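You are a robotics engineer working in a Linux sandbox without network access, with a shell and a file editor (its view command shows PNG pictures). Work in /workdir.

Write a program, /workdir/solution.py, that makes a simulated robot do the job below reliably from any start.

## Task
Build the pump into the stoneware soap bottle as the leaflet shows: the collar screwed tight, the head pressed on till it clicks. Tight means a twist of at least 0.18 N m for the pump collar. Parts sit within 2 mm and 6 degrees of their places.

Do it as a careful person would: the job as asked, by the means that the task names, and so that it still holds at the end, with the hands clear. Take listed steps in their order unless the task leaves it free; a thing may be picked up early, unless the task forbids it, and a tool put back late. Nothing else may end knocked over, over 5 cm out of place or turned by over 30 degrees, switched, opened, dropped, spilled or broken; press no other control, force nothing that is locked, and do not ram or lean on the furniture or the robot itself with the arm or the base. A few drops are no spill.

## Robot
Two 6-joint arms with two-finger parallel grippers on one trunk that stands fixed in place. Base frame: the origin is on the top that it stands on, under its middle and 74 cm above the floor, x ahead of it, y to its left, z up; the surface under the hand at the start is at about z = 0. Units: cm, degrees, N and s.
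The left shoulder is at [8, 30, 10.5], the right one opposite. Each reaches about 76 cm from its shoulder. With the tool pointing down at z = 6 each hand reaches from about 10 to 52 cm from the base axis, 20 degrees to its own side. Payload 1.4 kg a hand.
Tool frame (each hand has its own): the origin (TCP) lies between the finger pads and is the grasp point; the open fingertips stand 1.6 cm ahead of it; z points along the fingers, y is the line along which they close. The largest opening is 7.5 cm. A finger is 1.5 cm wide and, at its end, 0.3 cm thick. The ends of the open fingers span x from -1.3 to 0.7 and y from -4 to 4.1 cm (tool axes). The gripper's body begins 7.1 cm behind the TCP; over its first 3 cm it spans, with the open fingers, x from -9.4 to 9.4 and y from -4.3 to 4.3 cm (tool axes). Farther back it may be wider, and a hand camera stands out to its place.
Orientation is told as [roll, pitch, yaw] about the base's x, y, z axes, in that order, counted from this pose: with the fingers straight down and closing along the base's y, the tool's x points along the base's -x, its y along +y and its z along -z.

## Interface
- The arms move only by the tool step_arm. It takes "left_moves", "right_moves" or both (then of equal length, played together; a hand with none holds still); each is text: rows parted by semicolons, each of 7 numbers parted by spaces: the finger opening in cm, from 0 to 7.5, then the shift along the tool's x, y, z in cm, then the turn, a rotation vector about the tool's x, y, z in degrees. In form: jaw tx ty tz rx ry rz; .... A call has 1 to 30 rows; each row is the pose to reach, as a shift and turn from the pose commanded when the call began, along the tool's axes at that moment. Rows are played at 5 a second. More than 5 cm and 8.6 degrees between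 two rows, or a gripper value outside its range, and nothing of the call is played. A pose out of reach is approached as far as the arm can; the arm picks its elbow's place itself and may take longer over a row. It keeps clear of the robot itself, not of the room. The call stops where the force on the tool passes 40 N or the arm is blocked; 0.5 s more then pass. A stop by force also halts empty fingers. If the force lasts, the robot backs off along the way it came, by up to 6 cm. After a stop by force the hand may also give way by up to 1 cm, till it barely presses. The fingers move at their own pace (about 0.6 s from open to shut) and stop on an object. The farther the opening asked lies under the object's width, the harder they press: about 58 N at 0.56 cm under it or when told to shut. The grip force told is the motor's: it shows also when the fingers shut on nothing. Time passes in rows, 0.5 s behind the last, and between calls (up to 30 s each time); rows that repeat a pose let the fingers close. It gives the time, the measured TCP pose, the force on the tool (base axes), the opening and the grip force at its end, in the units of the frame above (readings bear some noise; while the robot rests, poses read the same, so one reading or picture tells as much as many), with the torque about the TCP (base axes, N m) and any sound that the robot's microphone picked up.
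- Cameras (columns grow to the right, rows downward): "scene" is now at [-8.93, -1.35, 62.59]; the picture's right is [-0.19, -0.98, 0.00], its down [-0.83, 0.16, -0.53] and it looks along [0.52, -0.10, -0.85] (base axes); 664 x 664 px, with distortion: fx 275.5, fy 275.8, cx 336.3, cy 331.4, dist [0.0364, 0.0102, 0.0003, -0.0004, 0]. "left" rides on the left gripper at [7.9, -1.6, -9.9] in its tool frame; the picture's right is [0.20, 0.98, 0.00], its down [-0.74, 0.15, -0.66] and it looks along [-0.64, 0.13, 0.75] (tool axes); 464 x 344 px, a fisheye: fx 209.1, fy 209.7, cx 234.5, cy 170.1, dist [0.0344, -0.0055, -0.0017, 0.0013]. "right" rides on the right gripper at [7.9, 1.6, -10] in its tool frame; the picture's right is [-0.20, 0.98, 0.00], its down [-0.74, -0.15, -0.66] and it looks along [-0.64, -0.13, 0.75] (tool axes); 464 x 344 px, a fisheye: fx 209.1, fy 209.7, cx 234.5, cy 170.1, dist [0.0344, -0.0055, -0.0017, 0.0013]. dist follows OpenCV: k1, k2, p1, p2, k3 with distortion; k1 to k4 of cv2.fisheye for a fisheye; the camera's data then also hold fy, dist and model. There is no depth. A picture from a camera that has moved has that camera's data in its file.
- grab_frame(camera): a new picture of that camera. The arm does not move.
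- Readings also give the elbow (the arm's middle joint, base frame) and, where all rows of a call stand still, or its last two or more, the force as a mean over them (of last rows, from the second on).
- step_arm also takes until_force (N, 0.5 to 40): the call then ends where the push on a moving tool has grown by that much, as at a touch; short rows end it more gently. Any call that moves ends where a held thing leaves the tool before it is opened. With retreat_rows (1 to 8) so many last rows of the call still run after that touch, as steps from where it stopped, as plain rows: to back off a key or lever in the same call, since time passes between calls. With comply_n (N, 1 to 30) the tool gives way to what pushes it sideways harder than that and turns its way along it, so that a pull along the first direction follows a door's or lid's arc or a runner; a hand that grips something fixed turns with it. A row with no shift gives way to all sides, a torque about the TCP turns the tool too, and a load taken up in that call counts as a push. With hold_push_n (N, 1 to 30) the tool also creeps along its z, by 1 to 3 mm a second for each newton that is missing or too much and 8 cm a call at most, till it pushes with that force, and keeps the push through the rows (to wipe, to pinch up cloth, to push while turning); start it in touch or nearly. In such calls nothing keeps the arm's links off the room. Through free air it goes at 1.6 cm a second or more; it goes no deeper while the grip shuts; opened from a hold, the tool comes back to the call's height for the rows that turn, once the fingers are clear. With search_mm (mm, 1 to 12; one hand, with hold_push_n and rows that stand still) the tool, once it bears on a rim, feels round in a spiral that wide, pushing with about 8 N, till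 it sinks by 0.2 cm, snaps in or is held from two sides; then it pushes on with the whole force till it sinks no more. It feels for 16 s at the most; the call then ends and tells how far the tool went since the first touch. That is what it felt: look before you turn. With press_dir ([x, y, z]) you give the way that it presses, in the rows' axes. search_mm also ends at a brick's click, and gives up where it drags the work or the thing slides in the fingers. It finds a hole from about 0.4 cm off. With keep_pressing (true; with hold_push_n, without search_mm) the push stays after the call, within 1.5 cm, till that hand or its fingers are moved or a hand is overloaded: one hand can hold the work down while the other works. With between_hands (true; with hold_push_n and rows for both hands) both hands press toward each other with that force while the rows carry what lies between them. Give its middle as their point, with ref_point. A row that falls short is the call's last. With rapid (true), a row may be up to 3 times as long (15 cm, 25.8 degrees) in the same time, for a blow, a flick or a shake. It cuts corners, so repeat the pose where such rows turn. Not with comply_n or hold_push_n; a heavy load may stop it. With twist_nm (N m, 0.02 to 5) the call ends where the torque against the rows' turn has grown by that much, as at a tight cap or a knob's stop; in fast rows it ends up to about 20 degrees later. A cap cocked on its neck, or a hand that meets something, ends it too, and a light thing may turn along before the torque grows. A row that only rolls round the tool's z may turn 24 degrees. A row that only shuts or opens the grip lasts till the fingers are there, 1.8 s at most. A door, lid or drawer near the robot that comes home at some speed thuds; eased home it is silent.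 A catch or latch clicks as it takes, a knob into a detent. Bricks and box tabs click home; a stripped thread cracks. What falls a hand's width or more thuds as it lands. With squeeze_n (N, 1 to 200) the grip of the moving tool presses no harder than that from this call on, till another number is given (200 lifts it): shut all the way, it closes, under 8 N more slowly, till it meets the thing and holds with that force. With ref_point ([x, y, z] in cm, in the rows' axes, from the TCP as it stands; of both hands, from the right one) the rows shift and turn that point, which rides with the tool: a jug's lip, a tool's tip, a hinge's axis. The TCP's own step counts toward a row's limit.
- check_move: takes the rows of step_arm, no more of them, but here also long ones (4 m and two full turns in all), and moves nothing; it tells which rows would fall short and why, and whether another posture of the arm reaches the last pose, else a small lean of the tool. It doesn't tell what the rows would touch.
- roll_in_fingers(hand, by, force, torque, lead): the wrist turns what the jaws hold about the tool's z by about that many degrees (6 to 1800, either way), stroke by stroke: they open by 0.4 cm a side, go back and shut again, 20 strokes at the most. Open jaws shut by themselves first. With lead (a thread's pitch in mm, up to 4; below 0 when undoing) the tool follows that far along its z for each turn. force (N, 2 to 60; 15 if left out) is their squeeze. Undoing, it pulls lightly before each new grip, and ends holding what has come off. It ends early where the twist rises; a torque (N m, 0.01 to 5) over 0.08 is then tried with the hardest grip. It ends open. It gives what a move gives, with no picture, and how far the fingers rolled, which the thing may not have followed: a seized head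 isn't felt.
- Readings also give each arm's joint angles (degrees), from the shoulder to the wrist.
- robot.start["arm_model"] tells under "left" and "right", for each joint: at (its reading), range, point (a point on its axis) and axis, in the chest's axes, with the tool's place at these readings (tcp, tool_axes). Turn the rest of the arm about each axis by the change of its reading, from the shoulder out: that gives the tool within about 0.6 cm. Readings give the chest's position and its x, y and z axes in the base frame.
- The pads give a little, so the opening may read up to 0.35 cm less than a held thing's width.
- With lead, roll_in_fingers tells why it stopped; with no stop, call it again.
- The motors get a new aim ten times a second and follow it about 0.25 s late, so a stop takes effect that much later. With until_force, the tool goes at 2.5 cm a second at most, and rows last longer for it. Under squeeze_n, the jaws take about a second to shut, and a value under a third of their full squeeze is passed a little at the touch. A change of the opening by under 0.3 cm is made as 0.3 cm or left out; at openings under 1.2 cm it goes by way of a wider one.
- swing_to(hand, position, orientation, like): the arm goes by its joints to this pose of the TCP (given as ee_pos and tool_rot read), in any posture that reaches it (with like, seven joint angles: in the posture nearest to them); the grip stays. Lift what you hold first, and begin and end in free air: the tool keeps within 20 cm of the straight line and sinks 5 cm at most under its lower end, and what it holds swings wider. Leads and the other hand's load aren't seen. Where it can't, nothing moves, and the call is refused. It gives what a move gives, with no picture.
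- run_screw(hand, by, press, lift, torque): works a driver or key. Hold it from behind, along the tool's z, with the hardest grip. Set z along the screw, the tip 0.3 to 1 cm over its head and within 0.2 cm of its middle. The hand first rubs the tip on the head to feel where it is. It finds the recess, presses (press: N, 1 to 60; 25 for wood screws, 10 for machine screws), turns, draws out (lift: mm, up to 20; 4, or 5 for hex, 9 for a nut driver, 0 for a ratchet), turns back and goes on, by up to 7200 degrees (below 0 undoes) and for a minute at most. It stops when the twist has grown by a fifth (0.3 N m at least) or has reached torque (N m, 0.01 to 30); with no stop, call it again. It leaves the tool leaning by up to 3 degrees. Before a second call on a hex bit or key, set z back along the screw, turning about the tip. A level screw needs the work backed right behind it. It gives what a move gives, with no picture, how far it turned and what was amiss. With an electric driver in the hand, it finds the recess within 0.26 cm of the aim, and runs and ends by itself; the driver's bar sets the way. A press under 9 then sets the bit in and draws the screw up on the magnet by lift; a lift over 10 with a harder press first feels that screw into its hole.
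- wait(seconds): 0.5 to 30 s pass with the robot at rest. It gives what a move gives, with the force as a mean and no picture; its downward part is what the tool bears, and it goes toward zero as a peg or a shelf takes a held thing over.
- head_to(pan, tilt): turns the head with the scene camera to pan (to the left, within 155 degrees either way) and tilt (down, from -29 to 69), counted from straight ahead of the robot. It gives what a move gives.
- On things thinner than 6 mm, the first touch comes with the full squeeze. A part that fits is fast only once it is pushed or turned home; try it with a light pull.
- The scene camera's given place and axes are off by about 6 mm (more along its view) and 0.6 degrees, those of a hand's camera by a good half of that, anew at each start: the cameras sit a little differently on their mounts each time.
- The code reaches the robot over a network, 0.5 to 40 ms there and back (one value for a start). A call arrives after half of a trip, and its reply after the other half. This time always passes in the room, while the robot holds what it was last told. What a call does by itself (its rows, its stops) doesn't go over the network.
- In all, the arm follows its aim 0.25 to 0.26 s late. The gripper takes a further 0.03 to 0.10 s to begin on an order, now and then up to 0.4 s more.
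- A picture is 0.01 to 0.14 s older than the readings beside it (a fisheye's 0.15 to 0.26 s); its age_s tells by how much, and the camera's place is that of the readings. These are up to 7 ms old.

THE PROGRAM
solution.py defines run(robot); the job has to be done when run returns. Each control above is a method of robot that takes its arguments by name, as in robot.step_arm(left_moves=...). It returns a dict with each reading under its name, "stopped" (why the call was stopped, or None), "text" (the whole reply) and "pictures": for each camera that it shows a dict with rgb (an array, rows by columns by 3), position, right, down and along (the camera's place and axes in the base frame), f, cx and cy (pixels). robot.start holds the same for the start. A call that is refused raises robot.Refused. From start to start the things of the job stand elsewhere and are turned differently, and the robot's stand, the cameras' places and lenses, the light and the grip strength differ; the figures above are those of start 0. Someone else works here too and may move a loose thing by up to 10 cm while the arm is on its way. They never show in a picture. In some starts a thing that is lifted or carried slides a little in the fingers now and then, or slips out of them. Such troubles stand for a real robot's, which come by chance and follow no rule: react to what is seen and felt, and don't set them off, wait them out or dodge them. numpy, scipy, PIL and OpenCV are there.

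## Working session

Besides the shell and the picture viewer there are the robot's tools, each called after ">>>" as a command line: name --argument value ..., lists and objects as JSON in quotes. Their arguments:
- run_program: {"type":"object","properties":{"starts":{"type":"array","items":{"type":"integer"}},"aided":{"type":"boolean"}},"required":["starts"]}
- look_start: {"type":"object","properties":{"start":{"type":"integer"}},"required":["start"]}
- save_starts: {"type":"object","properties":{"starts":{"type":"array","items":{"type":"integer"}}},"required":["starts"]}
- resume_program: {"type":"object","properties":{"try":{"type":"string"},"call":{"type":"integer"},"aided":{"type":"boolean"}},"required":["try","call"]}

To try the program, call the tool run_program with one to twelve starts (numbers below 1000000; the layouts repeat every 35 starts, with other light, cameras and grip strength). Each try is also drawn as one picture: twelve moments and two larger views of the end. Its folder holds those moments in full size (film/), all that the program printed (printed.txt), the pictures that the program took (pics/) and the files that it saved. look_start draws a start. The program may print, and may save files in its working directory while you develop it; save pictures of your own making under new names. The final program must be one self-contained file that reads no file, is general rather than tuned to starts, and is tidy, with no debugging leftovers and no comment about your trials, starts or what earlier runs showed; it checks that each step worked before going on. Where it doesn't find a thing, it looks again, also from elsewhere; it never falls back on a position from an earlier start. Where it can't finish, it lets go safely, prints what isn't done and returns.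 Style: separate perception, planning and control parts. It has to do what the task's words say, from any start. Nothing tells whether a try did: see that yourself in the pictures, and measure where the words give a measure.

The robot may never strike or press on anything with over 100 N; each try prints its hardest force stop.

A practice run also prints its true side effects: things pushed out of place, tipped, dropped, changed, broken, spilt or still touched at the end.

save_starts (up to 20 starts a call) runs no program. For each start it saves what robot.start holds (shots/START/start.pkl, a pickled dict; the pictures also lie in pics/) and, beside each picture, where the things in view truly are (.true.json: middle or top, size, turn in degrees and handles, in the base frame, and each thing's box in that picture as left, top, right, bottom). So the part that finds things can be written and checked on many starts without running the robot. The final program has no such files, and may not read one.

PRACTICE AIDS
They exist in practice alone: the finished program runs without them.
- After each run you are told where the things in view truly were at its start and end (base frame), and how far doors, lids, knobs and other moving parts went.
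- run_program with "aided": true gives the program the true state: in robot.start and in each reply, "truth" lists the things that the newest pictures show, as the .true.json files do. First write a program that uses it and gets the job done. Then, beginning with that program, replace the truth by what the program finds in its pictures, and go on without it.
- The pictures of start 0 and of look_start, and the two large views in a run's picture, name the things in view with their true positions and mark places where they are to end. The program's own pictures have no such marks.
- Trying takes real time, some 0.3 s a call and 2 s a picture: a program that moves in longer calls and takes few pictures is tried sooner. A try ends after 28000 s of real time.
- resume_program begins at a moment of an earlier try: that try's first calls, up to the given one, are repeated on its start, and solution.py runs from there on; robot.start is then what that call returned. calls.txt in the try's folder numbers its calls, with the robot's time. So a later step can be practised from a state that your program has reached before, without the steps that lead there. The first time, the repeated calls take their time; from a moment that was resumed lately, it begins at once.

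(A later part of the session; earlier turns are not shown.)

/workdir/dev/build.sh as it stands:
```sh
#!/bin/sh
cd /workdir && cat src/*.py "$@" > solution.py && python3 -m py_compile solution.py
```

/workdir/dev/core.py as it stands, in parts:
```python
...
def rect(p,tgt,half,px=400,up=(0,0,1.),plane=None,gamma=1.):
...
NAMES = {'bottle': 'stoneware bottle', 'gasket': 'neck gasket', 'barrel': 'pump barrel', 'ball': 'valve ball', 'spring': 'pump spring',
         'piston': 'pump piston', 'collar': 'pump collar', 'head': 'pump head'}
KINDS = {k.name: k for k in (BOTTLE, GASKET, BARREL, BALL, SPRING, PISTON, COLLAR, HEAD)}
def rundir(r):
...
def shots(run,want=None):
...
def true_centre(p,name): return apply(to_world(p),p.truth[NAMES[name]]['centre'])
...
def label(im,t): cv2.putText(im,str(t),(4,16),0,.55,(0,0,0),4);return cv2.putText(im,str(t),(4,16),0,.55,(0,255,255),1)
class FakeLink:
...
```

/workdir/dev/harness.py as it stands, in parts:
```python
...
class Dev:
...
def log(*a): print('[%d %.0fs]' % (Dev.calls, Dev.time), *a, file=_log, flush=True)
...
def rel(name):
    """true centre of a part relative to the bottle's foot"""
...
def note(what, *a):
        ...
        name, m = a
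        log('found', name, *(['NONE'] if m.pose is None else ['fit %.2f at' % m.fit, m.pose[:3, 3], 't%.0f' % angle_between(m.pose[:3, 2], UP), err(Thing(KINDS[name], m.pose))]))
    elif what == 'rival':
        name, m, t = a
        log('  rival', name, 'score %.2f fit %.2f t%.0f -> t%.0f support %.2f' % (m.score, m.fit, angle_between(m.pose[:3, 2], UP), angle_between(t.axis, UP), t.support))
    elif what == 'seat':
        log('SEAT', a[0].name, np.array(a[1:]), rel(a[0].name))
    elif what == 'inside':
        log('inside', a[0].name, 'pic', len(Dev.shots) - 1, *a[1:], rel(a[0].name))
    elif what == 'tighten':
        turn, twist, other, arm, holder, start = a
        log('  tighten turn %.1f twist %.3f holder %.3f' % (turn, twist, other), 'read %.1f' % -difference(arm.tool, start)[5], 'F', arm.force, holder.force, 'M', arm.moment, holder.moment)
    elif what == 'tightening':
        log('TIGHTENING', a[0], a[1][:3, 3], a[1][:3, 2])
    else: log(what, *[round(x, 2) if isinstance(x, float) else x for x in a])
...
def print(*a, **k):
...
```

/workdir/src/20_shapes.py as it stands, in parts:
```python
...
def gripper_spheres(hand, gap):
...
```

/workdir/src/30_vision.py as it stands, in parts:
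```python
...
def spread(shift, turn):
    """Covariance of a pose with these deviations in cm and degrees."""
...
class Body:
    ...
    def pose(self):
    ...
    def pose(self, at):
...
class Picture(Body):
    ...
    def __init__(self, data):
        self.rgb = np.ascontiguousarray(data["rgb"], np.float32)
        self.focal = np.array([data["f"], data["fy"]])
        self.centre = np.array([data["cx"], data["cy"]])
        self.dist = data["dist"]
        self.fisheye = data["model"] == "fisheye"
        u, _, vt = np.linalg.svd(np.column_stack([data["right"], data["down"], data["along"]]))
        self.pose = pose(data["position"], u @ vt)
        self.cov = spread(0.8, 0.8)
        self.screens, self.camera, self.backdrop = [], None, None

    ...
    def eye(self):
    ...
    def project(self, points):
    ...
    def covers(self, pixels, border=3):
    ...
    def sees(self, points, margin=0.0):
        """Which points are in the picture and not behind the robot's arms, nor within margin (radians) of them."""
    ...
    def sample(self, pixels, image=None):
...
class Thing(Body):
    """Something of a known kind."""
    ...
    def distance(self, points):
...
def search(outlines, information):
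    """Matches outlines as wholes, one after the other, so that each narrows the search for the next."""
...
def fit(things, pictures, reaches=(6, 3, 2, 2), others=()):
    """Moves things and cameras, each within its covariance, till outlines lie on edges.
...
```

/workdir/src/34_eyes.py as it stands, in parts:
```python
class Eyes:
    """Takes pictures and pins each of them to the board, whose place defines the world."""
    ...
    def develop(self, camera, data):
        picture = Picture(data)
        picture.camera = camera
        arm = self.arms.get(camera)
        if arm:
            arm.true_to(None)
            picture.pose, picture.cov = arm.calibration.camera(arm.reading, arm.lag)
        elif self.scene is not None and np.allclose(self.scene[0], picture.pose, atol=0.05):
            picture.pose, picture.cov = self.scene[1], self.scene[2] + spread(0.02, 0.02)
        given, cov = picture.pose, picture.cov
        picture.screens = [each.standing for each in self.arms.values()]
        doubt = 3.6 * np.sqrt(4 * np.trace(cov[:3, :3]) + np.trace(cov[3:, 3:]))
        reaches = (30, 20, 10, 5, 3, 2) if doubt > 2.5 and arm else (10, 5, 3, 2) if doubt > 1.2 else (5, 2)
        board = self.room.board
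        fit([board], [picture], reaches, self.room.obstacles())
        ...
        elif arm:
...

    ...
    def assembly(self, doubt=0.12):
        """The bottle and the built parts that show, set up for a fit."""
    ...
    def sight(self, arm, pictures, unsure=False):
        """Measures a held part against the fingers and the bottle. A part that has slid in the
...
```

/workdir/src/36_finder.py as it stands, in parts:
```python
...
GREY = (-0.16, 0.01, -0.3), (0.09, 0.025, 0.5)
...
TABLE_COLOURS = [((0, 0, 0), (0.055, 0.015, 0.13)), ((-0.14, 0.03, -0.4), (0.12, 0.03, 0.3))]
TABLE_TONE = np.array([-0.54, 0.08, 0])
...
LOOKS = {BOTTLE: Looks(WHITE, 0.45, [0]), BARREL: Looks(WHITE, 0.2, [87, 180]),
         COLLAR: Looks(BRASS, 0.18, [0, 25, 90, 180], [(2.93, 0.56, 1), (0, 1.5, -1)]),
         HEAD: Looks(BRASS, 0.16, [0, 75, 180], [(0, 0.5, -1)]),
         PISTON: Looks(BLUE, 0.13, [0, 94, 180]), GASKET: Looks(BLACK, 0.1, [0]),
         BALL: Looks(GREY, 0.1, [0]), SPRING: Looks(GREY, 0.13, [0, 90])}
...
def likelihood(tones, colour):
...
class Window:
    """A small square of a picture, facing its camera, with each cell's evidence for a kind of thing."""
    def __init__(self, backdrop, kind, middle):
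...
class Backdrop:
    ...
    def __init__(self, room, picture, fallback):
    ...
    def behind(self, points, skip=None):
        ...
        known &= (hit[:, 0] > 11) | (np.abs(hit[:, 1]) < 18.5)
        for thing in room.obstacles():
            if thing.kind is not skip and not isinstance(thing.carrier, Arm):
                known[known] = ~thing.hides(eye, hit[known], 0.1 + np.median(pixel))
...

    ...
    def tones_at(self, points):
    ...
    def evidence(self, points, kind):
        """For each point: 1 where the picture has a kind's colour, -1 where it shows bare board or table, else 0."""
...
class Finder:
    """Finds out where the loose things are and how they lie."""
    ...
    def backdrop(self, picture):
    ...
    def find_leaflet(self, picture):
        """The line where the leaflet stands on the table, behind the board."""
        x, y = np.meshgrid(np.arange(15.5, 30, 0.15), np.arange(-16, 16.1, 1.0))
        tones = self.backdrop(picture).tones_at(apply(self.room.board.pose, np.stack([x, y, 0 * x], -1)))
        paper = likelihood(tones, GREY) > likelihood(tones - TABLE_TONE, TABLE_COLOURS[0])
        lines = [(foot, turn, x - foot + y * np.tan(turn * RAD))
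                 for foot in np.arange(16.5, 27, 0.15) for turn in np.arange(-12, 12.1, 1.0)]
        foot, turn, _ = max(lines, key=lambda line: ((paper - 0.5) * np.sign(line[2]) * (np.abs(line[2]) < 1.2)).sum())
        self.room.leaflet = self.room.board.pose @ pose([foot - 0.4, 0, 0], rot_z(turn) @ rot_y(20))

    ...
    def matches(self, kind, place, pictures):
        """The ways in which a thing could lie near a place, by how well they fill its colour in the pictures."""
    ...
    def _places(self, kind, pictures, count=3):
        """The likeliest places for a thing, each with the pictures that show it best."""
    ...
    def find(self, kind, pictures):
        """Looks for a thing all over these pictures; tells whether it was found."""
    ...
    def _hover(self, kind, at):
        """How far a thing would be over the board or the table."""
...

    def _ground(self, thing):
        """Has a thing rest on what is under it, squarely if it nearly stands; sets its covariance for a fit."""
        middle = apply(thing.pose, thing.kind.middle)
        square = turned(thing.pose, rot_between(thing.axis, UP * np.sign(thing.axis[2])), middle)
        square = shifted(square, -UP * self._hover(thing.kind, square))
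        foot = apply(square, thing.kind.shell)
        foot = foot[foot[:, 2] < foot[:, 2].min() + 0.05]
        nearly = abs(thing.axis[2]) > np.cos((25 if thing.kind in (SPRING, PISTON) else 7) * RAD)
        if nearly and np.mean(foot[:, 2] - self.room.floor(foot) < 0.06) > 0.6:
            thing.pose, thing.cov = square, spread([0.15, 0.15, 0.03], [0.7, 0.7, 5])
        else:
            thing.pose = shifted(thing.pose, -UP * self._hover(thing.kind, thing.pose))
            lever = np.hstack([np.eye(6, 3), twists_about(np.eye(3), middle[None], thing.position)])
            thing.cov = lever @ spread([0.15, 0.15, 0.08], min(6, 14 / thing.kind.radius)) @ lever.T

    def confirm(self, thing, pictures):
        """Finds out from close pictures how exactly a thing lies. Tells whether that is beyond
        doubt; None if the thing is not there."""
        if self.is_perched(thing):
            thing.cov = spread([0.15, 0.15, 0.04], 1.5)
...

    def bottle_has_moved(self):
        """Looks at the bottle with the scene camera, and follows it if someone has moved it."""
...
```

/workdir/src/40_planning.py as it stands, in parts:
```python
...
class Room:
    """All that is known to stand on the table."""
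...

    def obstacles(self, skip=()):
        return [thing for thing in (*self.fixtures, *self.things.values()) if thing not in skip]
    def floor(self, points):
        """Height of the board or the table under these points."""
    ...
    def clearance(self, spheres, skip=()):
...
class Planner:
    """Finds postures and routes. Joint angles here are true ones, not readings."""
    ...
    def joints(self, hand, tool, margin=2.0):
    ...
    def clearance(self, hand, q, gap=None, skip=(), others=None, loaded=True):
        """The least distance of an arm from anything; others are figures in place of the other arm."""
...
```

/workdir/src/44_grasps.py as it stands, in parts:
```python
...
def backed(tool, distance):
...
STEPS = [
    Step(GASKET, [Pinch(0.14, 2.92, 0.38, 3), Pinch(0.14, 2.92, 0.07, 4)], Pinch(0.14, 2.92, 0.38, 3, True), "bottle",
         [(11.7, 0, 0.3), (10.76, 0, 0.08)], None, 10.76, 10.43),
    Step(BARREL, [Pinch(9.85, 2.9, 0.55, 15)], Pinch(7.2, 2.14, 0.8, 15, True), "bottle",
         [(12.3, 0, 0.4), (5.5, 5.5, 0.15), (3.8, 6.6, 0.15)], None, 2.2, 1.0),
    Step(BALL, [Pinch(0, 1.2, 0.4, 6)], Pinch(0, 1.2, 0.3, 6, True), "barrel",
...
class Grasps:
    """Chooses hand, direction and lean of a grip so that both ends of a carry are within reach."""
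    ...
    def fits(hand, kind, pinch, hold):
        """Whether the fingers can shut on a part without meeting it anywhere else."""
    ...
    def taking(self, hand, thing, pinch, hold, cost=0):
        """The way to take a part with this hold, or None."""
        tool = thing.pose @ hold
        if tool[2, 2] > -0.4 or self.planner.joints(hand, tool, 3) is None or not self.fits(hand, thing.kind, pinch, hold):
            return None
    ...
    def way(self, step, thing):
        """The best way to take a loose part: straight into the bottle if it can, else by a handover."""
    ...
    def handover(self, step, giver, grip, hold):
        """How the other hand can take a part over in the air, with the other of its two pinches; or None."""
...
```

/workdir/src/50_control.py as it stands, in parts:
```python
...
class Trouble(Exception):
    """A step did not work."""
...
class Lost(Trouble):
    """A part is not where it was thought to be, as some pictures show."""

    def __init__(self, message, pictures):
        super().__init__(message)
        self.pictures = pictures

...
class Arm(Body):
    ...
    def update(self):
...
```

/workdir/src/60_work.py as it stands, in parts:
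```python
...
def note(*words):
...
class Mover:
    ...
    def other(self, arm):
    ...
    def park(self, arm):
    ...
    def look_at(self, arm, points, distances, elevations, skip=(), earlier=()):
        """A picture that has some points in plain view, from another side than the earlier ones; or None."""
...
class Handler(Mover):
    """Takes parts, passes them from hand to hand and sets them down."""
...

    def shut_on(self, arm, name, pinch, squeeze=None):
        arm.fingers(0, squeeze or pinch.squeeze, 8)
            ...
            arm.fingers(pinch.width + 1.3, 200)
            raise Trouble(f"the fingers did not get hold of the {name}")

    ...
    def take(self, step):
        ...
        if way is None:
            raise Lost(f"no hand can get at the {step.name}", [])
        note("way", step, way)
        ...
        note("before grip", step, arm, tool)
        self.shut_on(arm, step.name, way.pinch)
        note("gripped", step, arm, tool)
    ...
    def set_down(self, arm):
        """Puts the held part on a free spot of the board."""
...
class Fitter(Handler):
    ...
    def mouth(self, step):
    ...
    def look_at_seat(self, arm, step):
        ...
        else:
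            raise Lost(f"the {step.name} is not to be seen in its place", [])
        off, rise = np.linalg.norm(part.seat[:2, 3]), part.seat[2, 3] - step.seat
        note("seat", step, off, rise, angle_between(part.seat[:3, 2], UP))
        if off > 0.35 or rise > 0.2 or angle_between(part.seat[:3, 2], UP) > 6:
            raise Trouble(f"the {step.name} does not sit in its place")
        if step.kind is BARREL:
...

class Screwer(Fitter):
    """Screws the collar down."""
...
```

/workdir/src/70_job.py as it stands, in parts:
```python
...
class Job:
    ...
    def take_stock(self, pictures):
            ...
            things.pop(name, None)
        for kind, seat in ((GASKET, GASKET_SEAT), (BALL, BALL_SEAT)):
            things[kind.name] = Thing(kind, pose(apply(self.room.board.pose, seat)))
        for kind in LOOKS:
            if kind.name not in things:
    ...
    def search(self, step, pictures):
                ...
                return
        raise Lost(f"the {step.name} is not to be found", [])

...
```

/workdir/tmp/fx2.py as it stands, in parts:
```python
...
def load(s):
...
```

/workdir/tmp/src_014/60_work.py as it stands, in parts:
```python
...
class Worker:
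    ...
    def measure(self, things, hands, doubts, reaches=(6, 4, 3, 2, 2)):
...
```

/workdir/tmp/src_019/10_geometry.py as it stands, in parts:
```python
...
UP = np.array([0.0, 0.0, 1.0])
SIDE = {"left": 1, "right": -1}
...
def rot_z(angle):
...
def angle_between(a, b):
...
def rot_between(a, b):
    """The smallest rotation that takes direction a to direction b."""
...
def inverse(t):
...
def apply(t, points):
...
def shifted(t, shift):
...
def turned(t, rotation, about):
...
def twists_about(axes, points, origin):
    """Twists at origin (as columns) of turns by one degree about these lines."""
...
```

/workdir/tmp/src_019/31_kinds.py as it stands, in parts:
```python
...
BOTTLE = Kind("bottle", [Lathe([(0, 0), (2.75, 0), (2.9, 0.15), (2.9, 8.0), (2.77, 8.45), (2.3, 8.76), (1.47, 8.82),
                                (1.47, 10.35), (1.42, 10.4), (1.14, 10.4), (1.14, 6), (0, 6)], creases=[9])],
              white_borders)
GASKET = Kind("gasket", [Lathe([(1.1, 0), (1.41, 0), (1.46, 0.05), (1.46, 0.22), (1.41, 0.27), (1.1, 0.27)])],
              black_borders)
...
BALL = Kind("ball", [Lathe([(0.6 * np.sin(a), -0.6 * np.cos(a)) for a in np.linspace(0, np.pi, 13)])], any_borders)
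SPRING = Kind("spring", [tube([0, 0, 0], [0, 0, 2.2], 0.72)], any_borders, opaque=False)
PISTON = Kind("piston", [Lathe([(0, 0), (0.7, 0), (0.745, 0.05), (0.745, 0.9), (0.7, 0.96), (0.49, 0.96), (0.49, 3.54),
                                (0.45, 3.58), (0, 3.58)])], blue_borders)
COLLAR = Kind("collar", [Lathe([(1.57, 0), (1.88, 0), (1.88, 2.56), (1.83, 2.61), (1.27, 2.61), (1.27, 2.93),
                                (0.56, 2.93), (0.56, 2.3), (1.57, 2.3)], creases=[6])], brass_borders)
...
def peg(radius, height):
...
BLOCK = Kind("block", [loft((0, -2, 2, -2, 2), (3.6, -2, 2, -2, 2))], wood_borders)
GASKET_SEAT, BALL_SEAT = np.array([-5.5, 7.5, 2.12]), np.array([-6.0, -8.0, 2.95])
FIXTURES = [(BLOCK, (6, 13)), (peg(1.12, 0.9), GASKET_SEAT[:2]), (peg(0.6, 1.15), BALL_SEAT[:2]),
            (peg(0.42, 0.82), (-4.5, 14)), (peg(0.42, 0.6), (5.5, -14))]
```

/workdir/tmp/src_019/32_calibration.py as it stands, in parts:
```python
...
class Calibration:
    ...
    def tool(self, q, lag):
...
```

```bash
cd /workdir && python3 - <<'E'
s=open('src/36_finder.py').read()
a=s.index("    def _ground(");b=s.index("    def confirm(")
s=s[:a]+'''    def _ground(self, thing):
        """Has a thing rest on what is under it, squarely if it nearly does; sets its covariance for a fit."""
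        kind, middle = thing.kind, apply(thing.pose, thing.kind.middle)
        lying = kind in (SPRING, COLLAR) and abs(thing.axis[2]) < 0.7
        axis = thing.axis * ([1, 1, 0] if lying else UP)
        square = turned(thing.pose, rot_between(thing.axis, axis), middle)
        square = shifted(square, -UP * self._hover(kind, square))
        foot = apply(square, kind.shell)
        foot = foot[foot[:, 2] < foot[:, 2].min() + 0.05]
        if (angle_between(thing.axis, axis) < (25 if kind in (SPRING, PISTON) else 7)
                and np.mean(foot[:, 2] - self.room.floor(foot) < 0.06) > 0.6):
            thing.pose, doubt = square, spread([0.15, 0.15, 0.03], [0.7, 0.7, 5])
        else:
            thing.pose = shifted(thing.pose, -UP * self._hover(kind, thing.pose))
            doubt = spread([0.15, 0.15, 0.08], min(6, 14 / kind.radius))
        lever = np.hstack([np.eye(6, 3), twists_about(np.eye(3), middle[None], thing.position)])
        thing.cov = lever @ doubt @ lever.T

'''+s[b:]
s=s.replace('''    def bottle_has_moved(self):''','''    def barrel_holds(self, picture):
        """What a picture from above shows in the barrel: None, the ball or the spring. The empty
        throat is black; the ball is grey inside a black ring, which the spring covers."""
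        bottle = self.room.things["bottle"].pose
        circle = np.array([rot_z(turn)[:, 0] for turn in range(0, 360, 15)])

        def brightness(middle, radius):
            return picture.sample(picture.project(apply(bottle, middle + radius * circle))).mean(-1)

        white = np.median(brightness(UP * 11.79, 0.95))
        middles = [np.array([x, y, 7.6]) for x, y in itertools.product(np.arange(-0.2, 0.21, 0.05), repeat=2)]
        ring, core = min((np.percentile(brightness(middle, radius), 65) / white, np.median(brightness(middle, 0.25)) / white)
                         for middle in middles for radius in (0.58, 0.63, 0.68))
        note("inside", ring, core)
        return None if core < 0.1 else BALL if ring < 0.6 * core else SPRING

    def bottle_has_moved(self):''')
open('src/36_finder.py','w').write(s)
E
cat > tmp/i2.py <<'E'
import sys; sys.path.insert(0,'/workdir/dev')
from core import *
import core,re
core.note=lambda *a: print(np.array(a[1:]),end=' ')
for r in sys.argv[1:]:
    for l in open(rundir(r)+'/log.txt'):
        m=re.search(r'inside (\w+) pic (\d+)',l)
        if m:
            p=shots(r,lambda i,s:i==int(m[2]))[0]
            class S: pass
            s=S();s.room=Room(p.board);s.room.things['bottle']=Thing(BOTTLE,p.s['things']['bottle'])
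            k=Finder.barrel_holds(s,p);print(r,m[1],k and k.name)
E
python3 tmp/i2.py 020_start8 020_start20
```

```text
[0.27 0.02] 020_start8 barrel None
[0.12 0.37] 020_start8 ball ball
[0.22 0.25] 020_start8 spring spring
[0.17 0.02] 020_start20 barrel None
[0.18 0.39] 020_start20 ball ball
[0.22 0.14] 020_start20 spring spring
```

```bash
cd /workdir && python3 - <<'E'
s=open('src/36_finder.py').read()
a=s.index("    def barrel_holds(");b=s.index("    def bottle_has_moved(")
s=s[:a]+'''    def is_inside(self, kind, picture):
        """Whether a picture from above shows the ball or the spring in the barrel. The empty throat
        is black; the ball shows grey inside a black ring, which the spring then covers."""
        bottle = self.room.things["bottle"].pose
        circle = np.array([rot_z(turn)[:, 0] for turn in range(0, 360, 15)])

        def brightness(middle, radius, share=50):
            return np.percentile(picture.sample(picture.project(apply(bottle, middle + radius * circle))).mean(-1), share)

        core = brightness(UP * 7.6, 0.25)
        ring = min(brightness(np.array([x, y, 7.6]), radius, 65) for radius in (0.58, 0.63, 0.68)
                   for x, y in itertools.product(np.arange(-0.2, 0.21, 0.05), repeat=2))
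        note("inside", kind, ring / core, core / brightness(UP * 11.79, 0.95))
        return core > 0.15 * brightness(UP * 11.79, 0.95) if kind is BALL else ring > 0.55 * core

'''+s[b:]
open('src/36_finder.py','w').write(s)
s=open('src/60_work.py').read()
a=s.index("        if off > 0.35 or rise");b=s.index("class Screwer")
s=s[:a]+'''        if off > 0.3 + across or rise > 0.2 or angle_between(part.seat[:3, 2], UP) > 6:
            raise Trouble(f"the {step.name} does not sit in its place")

    def look_inside(self, arm, step):
        for viewer in (arm, self.other(arm), arm):
            picture = self.look_at(viewer, self.mouth(step)[None], (8.5, 14), (85, 90), [self.things["barrel"]])
            if picture:
                self.eyes.measure(self.eyes.assembly(), [picture])
                if self.finder.is_inside(step.kind, picture):
                    return
            self.park(viewer)
        raise Lost(f"the {step.name} is not to be seen in the barrel", [])


'''+s[b:]
s=s.replace('''            raise Trouble(f"the fingers did not get hold of the {name}")''','''            raise failure(f"the fingers did not get hold of the {name}")''')
s=s.replace("def shut_on(self, arm, name, pinch, squeeze=None):","def shut_on(self, arm, name, pinch, squeeze=None, failure=Trouble):")
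s=s.replace("self.shut_on(arm, step.name, way.pinch)","self.shut_on(arm, step.name, way.pinch, failure=Lost)")
s=s.replace('its place", [])','its place")').replace('barrel", [])','barrel")').replace('{step.name}", [])','{step.name}")')
open('src/60_work.py','w').write(s)
s=open('src/50_control.py').read()
s=s.replace("def __init__(self, message, pictures):\n        super().__init__(message)\n        self.pictures = pictures","def __init__(self, message, pictures=()):\n        super().__init__(message)\n        self.pictures = list(pictures)")
open('src/50_control.py','w').write(s)
s=open('src/70_job.py').read()
s=s.replace('''        for kind, seat in ((GASKET, GASKET_SEAT), (BALL, BALL_SEAT)):
            things[kind.name] = Thing(kind, pose(apply(self.room.board.pose, seat)))
''','''        for kind in PEG_SEATS:
            self.room.expect_on_peg(kind)
''')
s=s.replace('''        raise Lost(f"the {step.name} is not to be found", [])''','''        if step.kind not in PEG_SEATS:
            raise Lost(f"the {step.name} is not to be found")
        self.room.expect_on_peg(step.kind)''')
open('src/70_job.py','w').write(s)
s=open('src/31_kinds.py').read()
s=s.replace('''GASKET_SEAT, BALL_SEAT = np.array([-5.5, 7.5, 2.12]), np.array([-6.0, -8.0, 2.95])
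FIXTURES = [(BLOCK, (6, 13)), (peg(1.12, 0.9), GASKET_SEAT[:2]), (peg(0.6, 1.15), BALL_SEAT[:2]),''','''PEG_SEATS = {GASKET: (-5.5, 7.5, 2.12), BALL: (-6.0, -8.0, 2.95)}  # on the board, as are the fixtures' places
FIXTURES = [(BLOCK, (6, 13)), (peg(1.12, 0.9), PEG_SEATS[GASKET][:2]), (peg(0.6, 1.15), PEG_SEATS[BALL][:2]),''')
open('src/31_kinds.py','w').write(s)
s=open('src/40_planning.py').read()
s=s.replace('''    def obstacles(self, skip=()):''','''    def expect_on_peg(self, kind):
        self.things[kind.name] = Thing(kind, pose(apply(self.board.pose, PEG_SEATS[kind])))

    def obstacles(self, skip=()):''')
open('src/40_planning.py','w').write(s)
s=open('dev/harness.py').read()
s=s.replace("log('inside', a[0].name, 'pic', len(Dev.shots) - 1, *a[1:], rel(a[0].name))","log('inside', a[0].name, 'pic', len(Dev.shots) - 1, np.array(a[1:]), rel(a[0].name))")
open('dev/harness.py','w').write(s)
s=open('dev/core.py').read()
s+="\nGASKET_SEAT,BALL_SEAT=map(np.array,PEG_SEATS.values())\n"
open('dev/core.py','w').write(s)
E
cat > tmp/g4.py <<'E'
# planning on the finder's results from stored surveys
import sys; sys.path.insert(0,'/workdir/dev')
from core import *
import core
core.note=lambda *a:0
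F=None
for r in sys.argv[1:]:
    A=shots(r,lambda i,s:i<45);P=[p for p in A if p.tag=='survey'];P=[p for h in SIDE for p in [p for p in P if p.camera==h][:3]];sc=[p for p in A if p.camera=='scene'][:2][-1]
    L=FakeLink(A[0]);E=Eyes(L);room=E.room=Room(A[0].board);F=F or Finder(E);F.eyes=E;F.room=room;F.latest={}
    for h,a in L.arms.items():
        a.truing=P[-1].s['arms'][h]['base']@inverse(a.calibration.base);a.update()
    F.find_leaflet(sc);F.find(BOTTLE,[sc]);o=r[4:]
    for k in PEG_SEATS: room.expect_on_peg(k)
    for k in LOOKS:
        if k.name not in room.things: F.find(k,[sc]+P)
    G=Grasps(Planner(room,L.arms))
    for st in STEPS:
        k=st.kind;th=room.things[k.name]
        m=apply(th.pose,k.middle);C=sorted([p for p in A if p.camera!='scene' and p.sees(apply(th.pose,k.shell)).mean()>.9 and np.linalg.norm(p.eye-m)<27 and p.tag not in('gasket','barrel')],key=lambda p:np.linalg.norm(p.eye-m))[:2]
        if C and k not in PEG_SEATS: 
            keep={h:a.truing for h,a in L.arms.items()};F.confirm(th,C)
            for h,a in L.arms.items(): a.truing=keep[h];a.update()
        t=time.time();w=G.way(st,th)
        o+=' | %s t%.0f '%(k.name[:3],angle_between(th.axis,UP))+('NONE' if w is None else '%s%.1f%s'%(w.hand[0],w.cost,'' if w.pinch in st.pinches else 'H'))+(' %.0fs'%(time.time()-t) if time.time()-t>3 else '')
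        del room.things[k.name]
    print(o)
E
python3 tmp/g4.py 012_start0 013_start2 013_start3 013_start15 013_start19 013_start21 013_start33 014_start12 014_start31
```

```text
start0 | gas t0 l0.3 | bar t85 l1.4 | bal t0 l0.3 | spr t0 l1.2 | pis t0 l0.3 | col t22 r0.6 | hea t1 r0.4
start2 | gas t0 l0.3 | bar t91 l0.5 | bal t0 l0.3 | spr t0 l0.2 | pis t0 l0.3 | col t90 l4.8H | hea t55 NONE
start3 | gas t0 r0.2 | bar t91 l0.1 | bal t0 r0.2 | spr t0 r0.2 | pis t0 r0.3 | col t21 r0.4 | hea t180 l4.3H
start15 | gas t0 l0.2 | bar t84 r0.2 | bal t0 l0.3 | spr t90 l1.6 | pis t0 l0.3 | col t21 l0.2 | hea t0 l0.3
start19 | gas t0 l0.2 | bar t84 r0.9 | bal t0 l0.3 | spr t0 l0.5 | pis t0 l0.3 | col t0 l0.3 | hea t6 r2.1
start21 | gas t0 r0.2 | bar t85 r1.7 | bal t0 l0.3 | spr t0 r0.2 | pis t0 r0.3 | col t0 r0.3 | hea t32 r0.4
start33 | gas t0 l0.2 | bar t91 l0.5 | bal t0 l0.3 | spr t0 r0.2 | pis t0 l0.4 | col t1 r0.3 | hea t67 NONE
start12 | gas t0 r0.2 | bar t162 l3.9H | bal t0 r0.3 | spr t0 r0.2 | pis t0 r0.4 | col t0 r0.3 | hea t0 r0.3
start31 | gas t0 r0.2 | bar t90 l1.2 | bal t0 r0.3 | spr t0 l0.4 | pis t0 r0.3 | col t0 r0.2 | hea t180 r3.9H
```

```bash
cd /workdir && python3 - <<'E'
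s=open('tmp/g4.py').read()
s=s.replace("        del room.things[k.name]\n","        if w is None and os.environ.get('DBG'): exec(open('tmp/dbg.py').read())\n        if k is not COLLAR: del room.things[k.name]\n")
open('tmp/g4.py','w').write(s)
open('tmp/dbg.py','w').write('''
print('pose',th.pose[:3], 'board',apply(inverse(room.board.pose),th.position))
from collections import Counter
for pinch in (st.pinch,st.spare):
  for hand in SIDE:
    c=Counter();ex=[]
    for lean,spin in itertools.product(G.LEANS,G.SPINS):
        hold=pinch.hold(spin,lean);tool=th.pose@hold
        if tool[2,2]>-.4: c['dir']+=1;continue
        if not G.fits(hand,k,pinch,hold): c['fits']+=1;continue
        sp=gripper_spheres(hand,pinch.width+.8);cl=room.clearance(np.c_[apply(tool,sp[:,:3]),sp[:,3]],[th])
        if cl<.35: c['clear']+=1;continue
        if G.planner.joints(hand,tool,3) is None: c['reach']+=1;ex.append((lean,spin));continue
        w=G.taking(hand,th,pinch,hold)
        c['ok' if w else 'strain']+=1
        if w: print(lean,spin,w.cost,G.handover(st,hand,pinch,hold) is not None)
    print(pinch is st.spare,hand,dict(c),np.array(ex).T)
''')
E
DBG=1 python3 tmp/g4.py 013_start33 013_start2; python3 tmp/f3.py 014_start12 | cut -c1-250
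```

```text
pose [[  0.24   0.42  -0.87  21.14]
 [ -0.95  -0.07  -0.3  -21.16]
 [ -0.19   0.9    0.38   0.76]] board [ -7.07 -23.29   0.76]
False left {'dir': 490, 'fits': 187, 'clear': 115} []
False right {'dir': 490, 'fits': 187, 'clear': 115} []
True left {'dir': 634, 'fits': 113, 'clear': 45} []
True right {'dir': 634, 'fits': 113, 'clear': 45} []
start33 | gas t0 l0.2 | bar t91 l0.6 | bal t0 l0.3 | spr t0 r0.2 | pis t0 l0.5 | col t1 r0.3 | hea t68 NONE
start2 | gas t0 l0.3 | bar t91 l0.5 | bal t0 l0.3 | spr t0 l0.2 | pis t0 l0.3 | col t90 l4.8H | hea t1 r0.3
start12 | bar 0.41 14.4!! t162/90 | col 0.74 0.2 t6/0 | hea 0.76 0.2 t5/0 | pis 0.76 0.0 t2/0 | spr 0.71 0.2 t14/0 10.2s
```

```bash
cd /workdir && cat > tmp/dbg.py <<'E'
print('hover',F._hover(k,th.pose))
for pinch in (st.pinch,st.spare):
    R=[]
    for lean,spin in itertools.product(G.LEANS,G.SPINS):
        hold=pinch.hold(spin,lean);tool=th.pose@hold
        if tool[2,2]>-.4: continue
        part=Thing(k,inverse(hold));f=[(part.distance(s[:,:3])-s[:,3]).min() for s in (gripper_spheres('right',pinch.width),gripper_spheres('right',pinch.width+1.2))]
        sp=gripper_spheres('right',pinch.width+.8);W=apply(tool,sp[:,:3]);i=(W[:,2]-sp[:,3]).argmin()
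        R.append((min(W[i,2]-sp[i,3]-.05,f[0]+.06,f[1]-.25),lean,spin,W[i,2]-sp[i,3],*f,apply(part.pose,pinch.point)[2],tool[2,1],tool[2,2],sp[i,2],G.planner.joints('right',tool,3) is not None))
    print(np.array(sorted(R)[::-1][:8]))
E
DBG=1 python3 tmp/g4.py 013_start33; cat > tmp/s1.py <<'E'
import sys; sys.path.insert(0,'/workdir/dev')
from core import *
r,name=sys.argv[1:3]
A=shots(r,lambda i,s:i<30 and (s['tag']=='survey' or s['camera']=='scene'));ims=[]
for p in A:
    if NAMES[name] not in p.truth: continue
    c=true_centre(p,name)
    if p.sees(c[None]).all() and (p.camera!='scene' or len(ims)<1): ims.append(label(rect(p,c,9,300)[0],'%d %s %.0f'%(p.index,p.camera,np.linalg.norm(p.eye-c))))
ims=ims[:10];ims+=[ims[0]*0]*(-len(ims)%5)
cv2.imwrite('tmp/o.png',np.vstack([np.hstack(ims[i:i+5]) for i in range(0,len(ims),5)]));print([(p.index,p.camera) for p in A if p.camera!='scene'])
E
python3 tmp/s1.py 014_start12 barrel
```

```text
hover -0.0077329335446767455
[[ -0.08 105.   300.     0.01  -0.09   0.17   1.05   0.29  -0.75   1.45   0.  ]
 [ -0.08  97.5  300.     0.06  -0.11   0.17   1.01   0.29  -0.82   1.45   0.  ]
 [ -0.08  90.   300.     0.12  -0.11   0.17   1.     0.29  -0.88   1.45   0.  ]
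 [ -0.08  82.5  300.     0.19  -0.11   0.17   1.01   0.29  -0.92   1.45   0.  ]
 [ -0.08 -90.   120.     0.07  -0.13   0.17   1.    -0.29  -0.88   1.45   1.  ]
 [ -0.08 -97.5  120.     0.    -0.13   0.17   1.01  -0.29  -0.82   1.45   1.  ]
 [ -0.08 -60.   135.    -0.03  -0.     0.59   1.11  -0.5   -0.86   1.45   1.  ]
 [ -0.09 112.5  300.    -0.04  -0.07   0.19   1.11   0.29  -0.67   1.45   0.  ]]
[[ -0.02  97.5   75.     0.09  -0.08   0.27   0.99  -0.05  -0.96   1.45   1.  ]
 [ -0.05  90.    75.     0.     0.02   0.32   1.    -0.05  -0.92   1.45   1.  ]
 [ -0.12  82.5   75.    -0.07   0.02   0.34   1.03  -0.05  -0.86   1.45   1.  ]
 [ -0.14 105.    90.    -0.01  -0.2    0.2    1.01   0.19  -0.97   1.45   1.  ]
 [ -0.14 105.    75.     0.19  -0.2    0.23   1.01  -0.05  -0.99   1.45   1.  ]
 [ -0.14 -60.   255.    -0.09  -0.14   0.25   1.18   0.05  -0.61   1.45   0.  ]
 [ -0.15  97.5   90.    -0.1   -0.08   0.27   0.99   0.19  -0.95   1.45   1.  ]
 [ -0.16 -67.5  255.    -0.08  -0.22   0.22   1.13   0.05  -0.71   1.45   0.  ]]
start33 | gas t0 l0.2 | bar t91 l0.6 | bal t0 l0.3 | spr t0 r0.2 | pis t0 l0.5 | col t1 r0.3 | hea t68 NONE
[(6, 'left'), (7, 'left'), (8, 'left'), (9, 'left'), (10, 'right'), (11, 'right'), (12, 'right'), (13, 'right')]
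```

View /workdir/tmp/o.png

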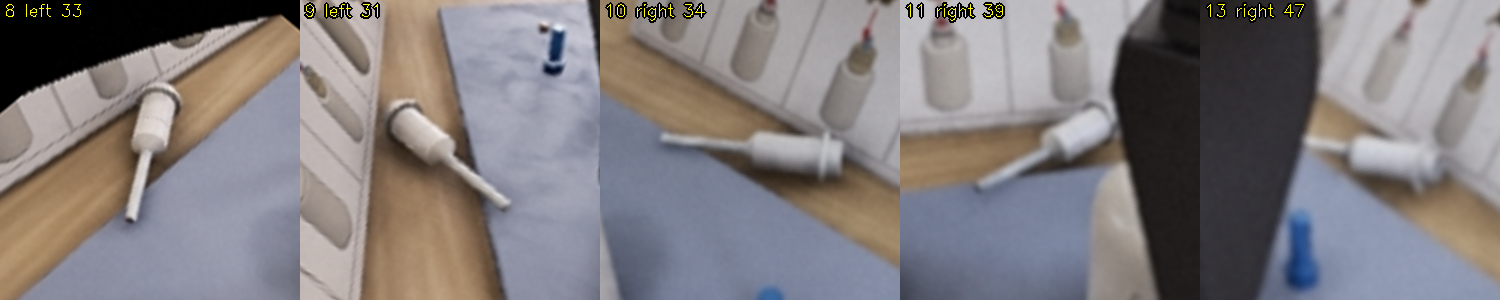

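```bash
cd /workdir && cat > tmp/f4.py <<'E'
import sys; sys.path.insert(0,'/workdir/dev')
from core import *
import core
core.note=lambda *a:0
r,name=sys.argv[1:3];k=KINDS[name]
A=shots(r,lambda i,s:i<45);P=[p for p in A if p.tag=='survey'];P=[p for h in SIDE for p in [p for p in P if p.camera==h][:3]];sc=[p for p in A if p.camera=='scene' and p.index<20][:2][-1]
L=FakeLink(A[0]);E=Eyes(L);room=E.room=Room(A[0].board);F=Finder(E)
F.find_leaflet(sc);F.find(BOTTLE,[sc]);print('bottle',room.things['bottle'].position,true_centre(sc,'bottle'),true_centre(P[-1],'bottle'),'true',true_centre(P[-1],name),sc.index)
for q in PEG_SEATS: room.expect_on_peg(q)
for place,views in F._places(k,[sc]+P,6):
    m=F.matches(k,place,views)[0] if views else None
    print(place,[v.index for v in views],m and (round(m.score,1),round(m.fit,2),apply(m.pose,k.middle)))
E
python3 tmp/f4.py 014_start12 barrel
```

```text
bottle [ 29.22 -14.57   1.  ] [ 29.5  -14.69   6.4 ] [ 29.5  -14.69   6.4 ] true [44.27 -5.74  1.5 ] 17
[29.02 -5.94  2.  ] [8, 12, 11] (np.float64(9.5), np.float64(0.41), array([30.73, -5.58,  6.4 ]))
[42.66 -2.74  0.8 ] [8, 10, 11] (np.float64(0.7), np.float64(0.2), array([47.18, -0.98,  1.17]))
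[15.36 -2.14  2.  ] [11, 7, 6] (np.float64(-8.8), np.float64(0.15), array([14.95, -2.16,  6.39]))
[ 26.3  -27.65   0.8 ] [17, 7, 11] (np.float64(-3.8), np.float64(0.01), array([ 36.53, -24.77,   2.35]))
[36.3  12.63  0.8 ] [8, 11, 7] (np.float64(0.0), np.float64(0.0), array([43.49, 11.27,  5.21]))
[ 20.7  -27.67   0.8 ] [10, 7, 11] (np.float64(-6.5), np.float64(0.0), array([ 27.75, -28.37,   1.97]))
```

```bash
cd /workdir && cat >> tmp/f4.py <<'E'
c=true_centre(P[-1],name);ims=[];print('leaflet',apply(inverse(room.board.pose),room.leaflet[:3,3]))
for p in [sc]+P:
    if not p.sees(c[None]).all(): continue
    w=Window(F.backdrop(p),k,c);n=2*w.half+1;e=w.evidence.reshape(n,n)
    st=np.arange(-w.half,w.half+1)*w.cell;rgb=p.sample(p.project(c+st[:,None,None]*w.axes[:,0]+st[:,None]*w.axes[:,1]))[...,::-1]
    ims.append(cv2.resize(np.vstack([rgb,np.stack([128+127*e]*3,-1)]).astype(np.uint8),(300,600)))
cv2.imwrite('tmp/o.png',np.hstack(ims))
E
python3 tmp/f4.py 014_start12 barrel | tail -1
```

```text
leaflet [16.1 -0.  -0. ]
```

View /workdir/tmp/o.png

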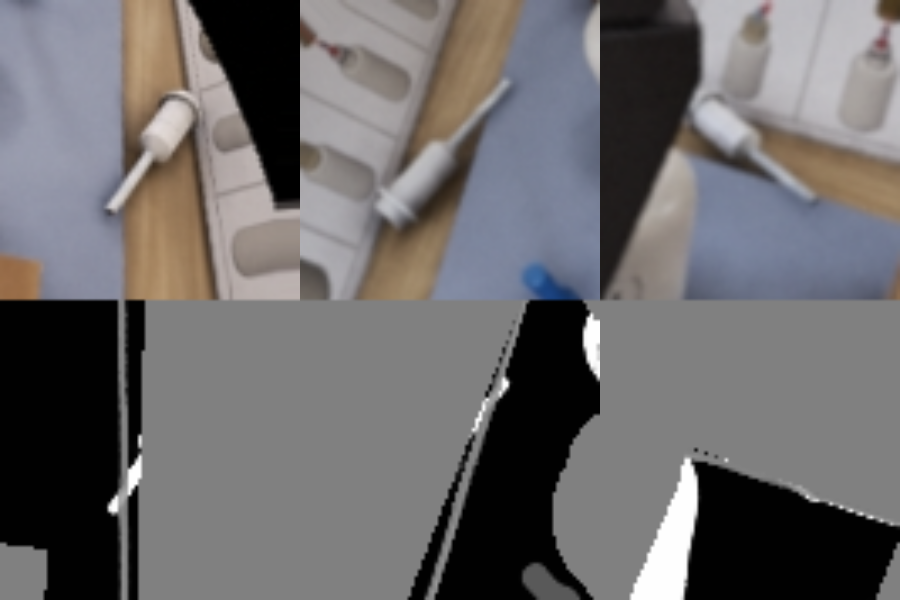

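```bash
cd /workdir && python3 - <<'E'
s=open('src/36_finder.py').read()
s=s.replace('''        tones = self.backdrop(picture).tones_at(apply(self.room.board.pose, np.stack([x, y, 0 * x], -1)))
        paper = likelihood(tones, GREY) > likelihood(tones - TABLE_TONE, TABLE_COLOURS[0])
''','''        points = apply(self.room.board.pose, np.stack([x, y, 0 * x], -1))
        tones = self.backdrop(picture).tones_at(points)
        paper = np.sign(likelihood(tones, GREY) - likelihood(tones - TABLE_TONE, TABLE_COLOURS[0])) * picture.sees(points)
''').replace("((paper - 0.5) * np.sign","(paper * np.sign")
s=s.replace("        for thing in room.obstacles():\n            if thing.kind is not skip","        for thing in room.obstacles() + self.picture.bottles:\n            if thing.kind is not skip")
open('src/36_finder.py','w').write(s)
s=open('src/30_vision.py').read()
s=s.replace("self.screens, self.camera, self.backdrop = [], None, None","self.camera = self.backdrop = None\n        self.screens, self.bottles = [], []  # the arms and the bottle as they stood for it")
open('src/30_vision.py','w').write(s)
s=open('src/34_eyes.py').read()
s=s.replace("        picture.camera = camera\n","        picture.camera = camera\n        picture.bottles = [copy.copy(thing) for thing in self.room.things.values() if thing.kind is BOTTLE]\n")
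open('src/34_eyes.py','w').write(s)
s=open('src/44_grasps.py').read()
s=s.replace('''        """The way to take a part with this hold, or None."""
        tool = thing.pose @ hold
''','''        """The way to take a part with this hold, or None. From its side the grip may be a shallower one."""
        return (self._taking(hand, thing, pinch, hold, cost)
                or abs(hold[2, 2]) < 0.5 and self._taking(hand, thing, pinch, backed(hold, 0.22), cost + 1) or None)

    def _taking(self, hand, thing, pinch, hold, cost):
        tool = thing.pose @ hold
''')
open('src/44_grasps.py','w').write(s)
E
python3 tmp/g4.py 013_start33 014_start33 014_start12;  cat tmp/g1.py | head -40
```

```text
start33 | gas t0 l0.2 | bar t91 l0.6 | bal t0 l0.3 | spr t0 r0.2 | pis t0 l0.5 | col t1 r0.3 | hea t68 r2.4
start33 | gas t0 l0.2 | bar t91 l0.7 | bal t0 l0.3 | spr t0 l0.2 | pis t0 l0.4 | col t0 r0.3 | hea t67 r2.1
start12 | gas t0 r0.2 | bar t164 r4.1H | bal t0 r0.3 | spr t0 r0.2 | pis t0 r0.8 | col t0 r0.3 | hea t0 r0.3
import sys; sys.path.insert(0,'/workdir/dev')
from core import *
exec(open('/workdir/dev/truth.py').read())
for r in sys.argv[1:]:
    P=shots(r,lambda i,s:i<36);L=FakeLink(P[0]);room=Room(P[0].board);pl=Planner(room,L.arms);G=Grasps(pl)
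    for n in KINDS: room.things[n]=truth_thing(n,(P[0].truth.get(NAMES[n]) or P[-1].truth[NAMES[n]]),to_world(P[0]),P)
    o=r
    for st in STEPS:
        t=time.time();th=room.things[st.name];w=G.way(st,th)
        o+=' | %s %s %.0fs'%(st.name[:3],w and '%s %.1f%s'%(w.hand[0],w.cost,' SPARE' if w.pinch is st.spare else ''),time.time()-t)
        if w and w.pinch is st.spare:
            h=G.handover(st,w.hand,w.pinch,w.hold);o+=' [%.1f at %s]'%(h.cost,h.place[:3,3].round(0)) if h else ' none'
        th.pose=pose(room.things['bottle'].position+UP*st.seat);room.built.append(st.name)
        if st.name=='collar':
            t=time.time();a=G.spinning(st);th.pose=pose(room.things['bottle'].position+UP*9.25);b=G.tightening(st);o+=' spin %s %s tight %s %s %.0fs'%(a.hand[0],np.array(a[2:]),b and b[0].hand[0],b and np.array(b[0][2:]),time.time()-t)
    print(o)
```

```bash
cd /workdir && cat > dev/x1.py <<'E'

def is_start(n):
    import json
    j = json.load(open('/workdir/shots/%d/pics/000_scene.true.json' % n)); T = {t['name']: t for t in (j if isinstance(j, list) else j['things'])}
    return all(np.allclose(T[k]['centre'], Dev.first[k]['centre'], atol=.25) for k in ('stoneware bottle', 'blue work board'))
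_run = run
def run(robot):
    Dev.first = {t['name']: t for t in robot.start['truth']}
    if is_start(7):
        Screwer.TWIST = 1.3; log('CRACK TEST')
    if is_start(19):
        log('SET DOWN TEST'); _take = Handler.take; done = set()
        def take(self, step):
            arm = _take(self, step)
            if step.name not in done:
                done.add(step.name); self.sight(arm, True); self.set_down(arm); log('SET DOWN', step.name, self.things[step.name].position); arm = _take(self, step)
            return arm
        Handler.take = take
    _run(robot)
E
sh dev/build.sh dev/harness.py dev/x1.py
```

```text
(no output)
```

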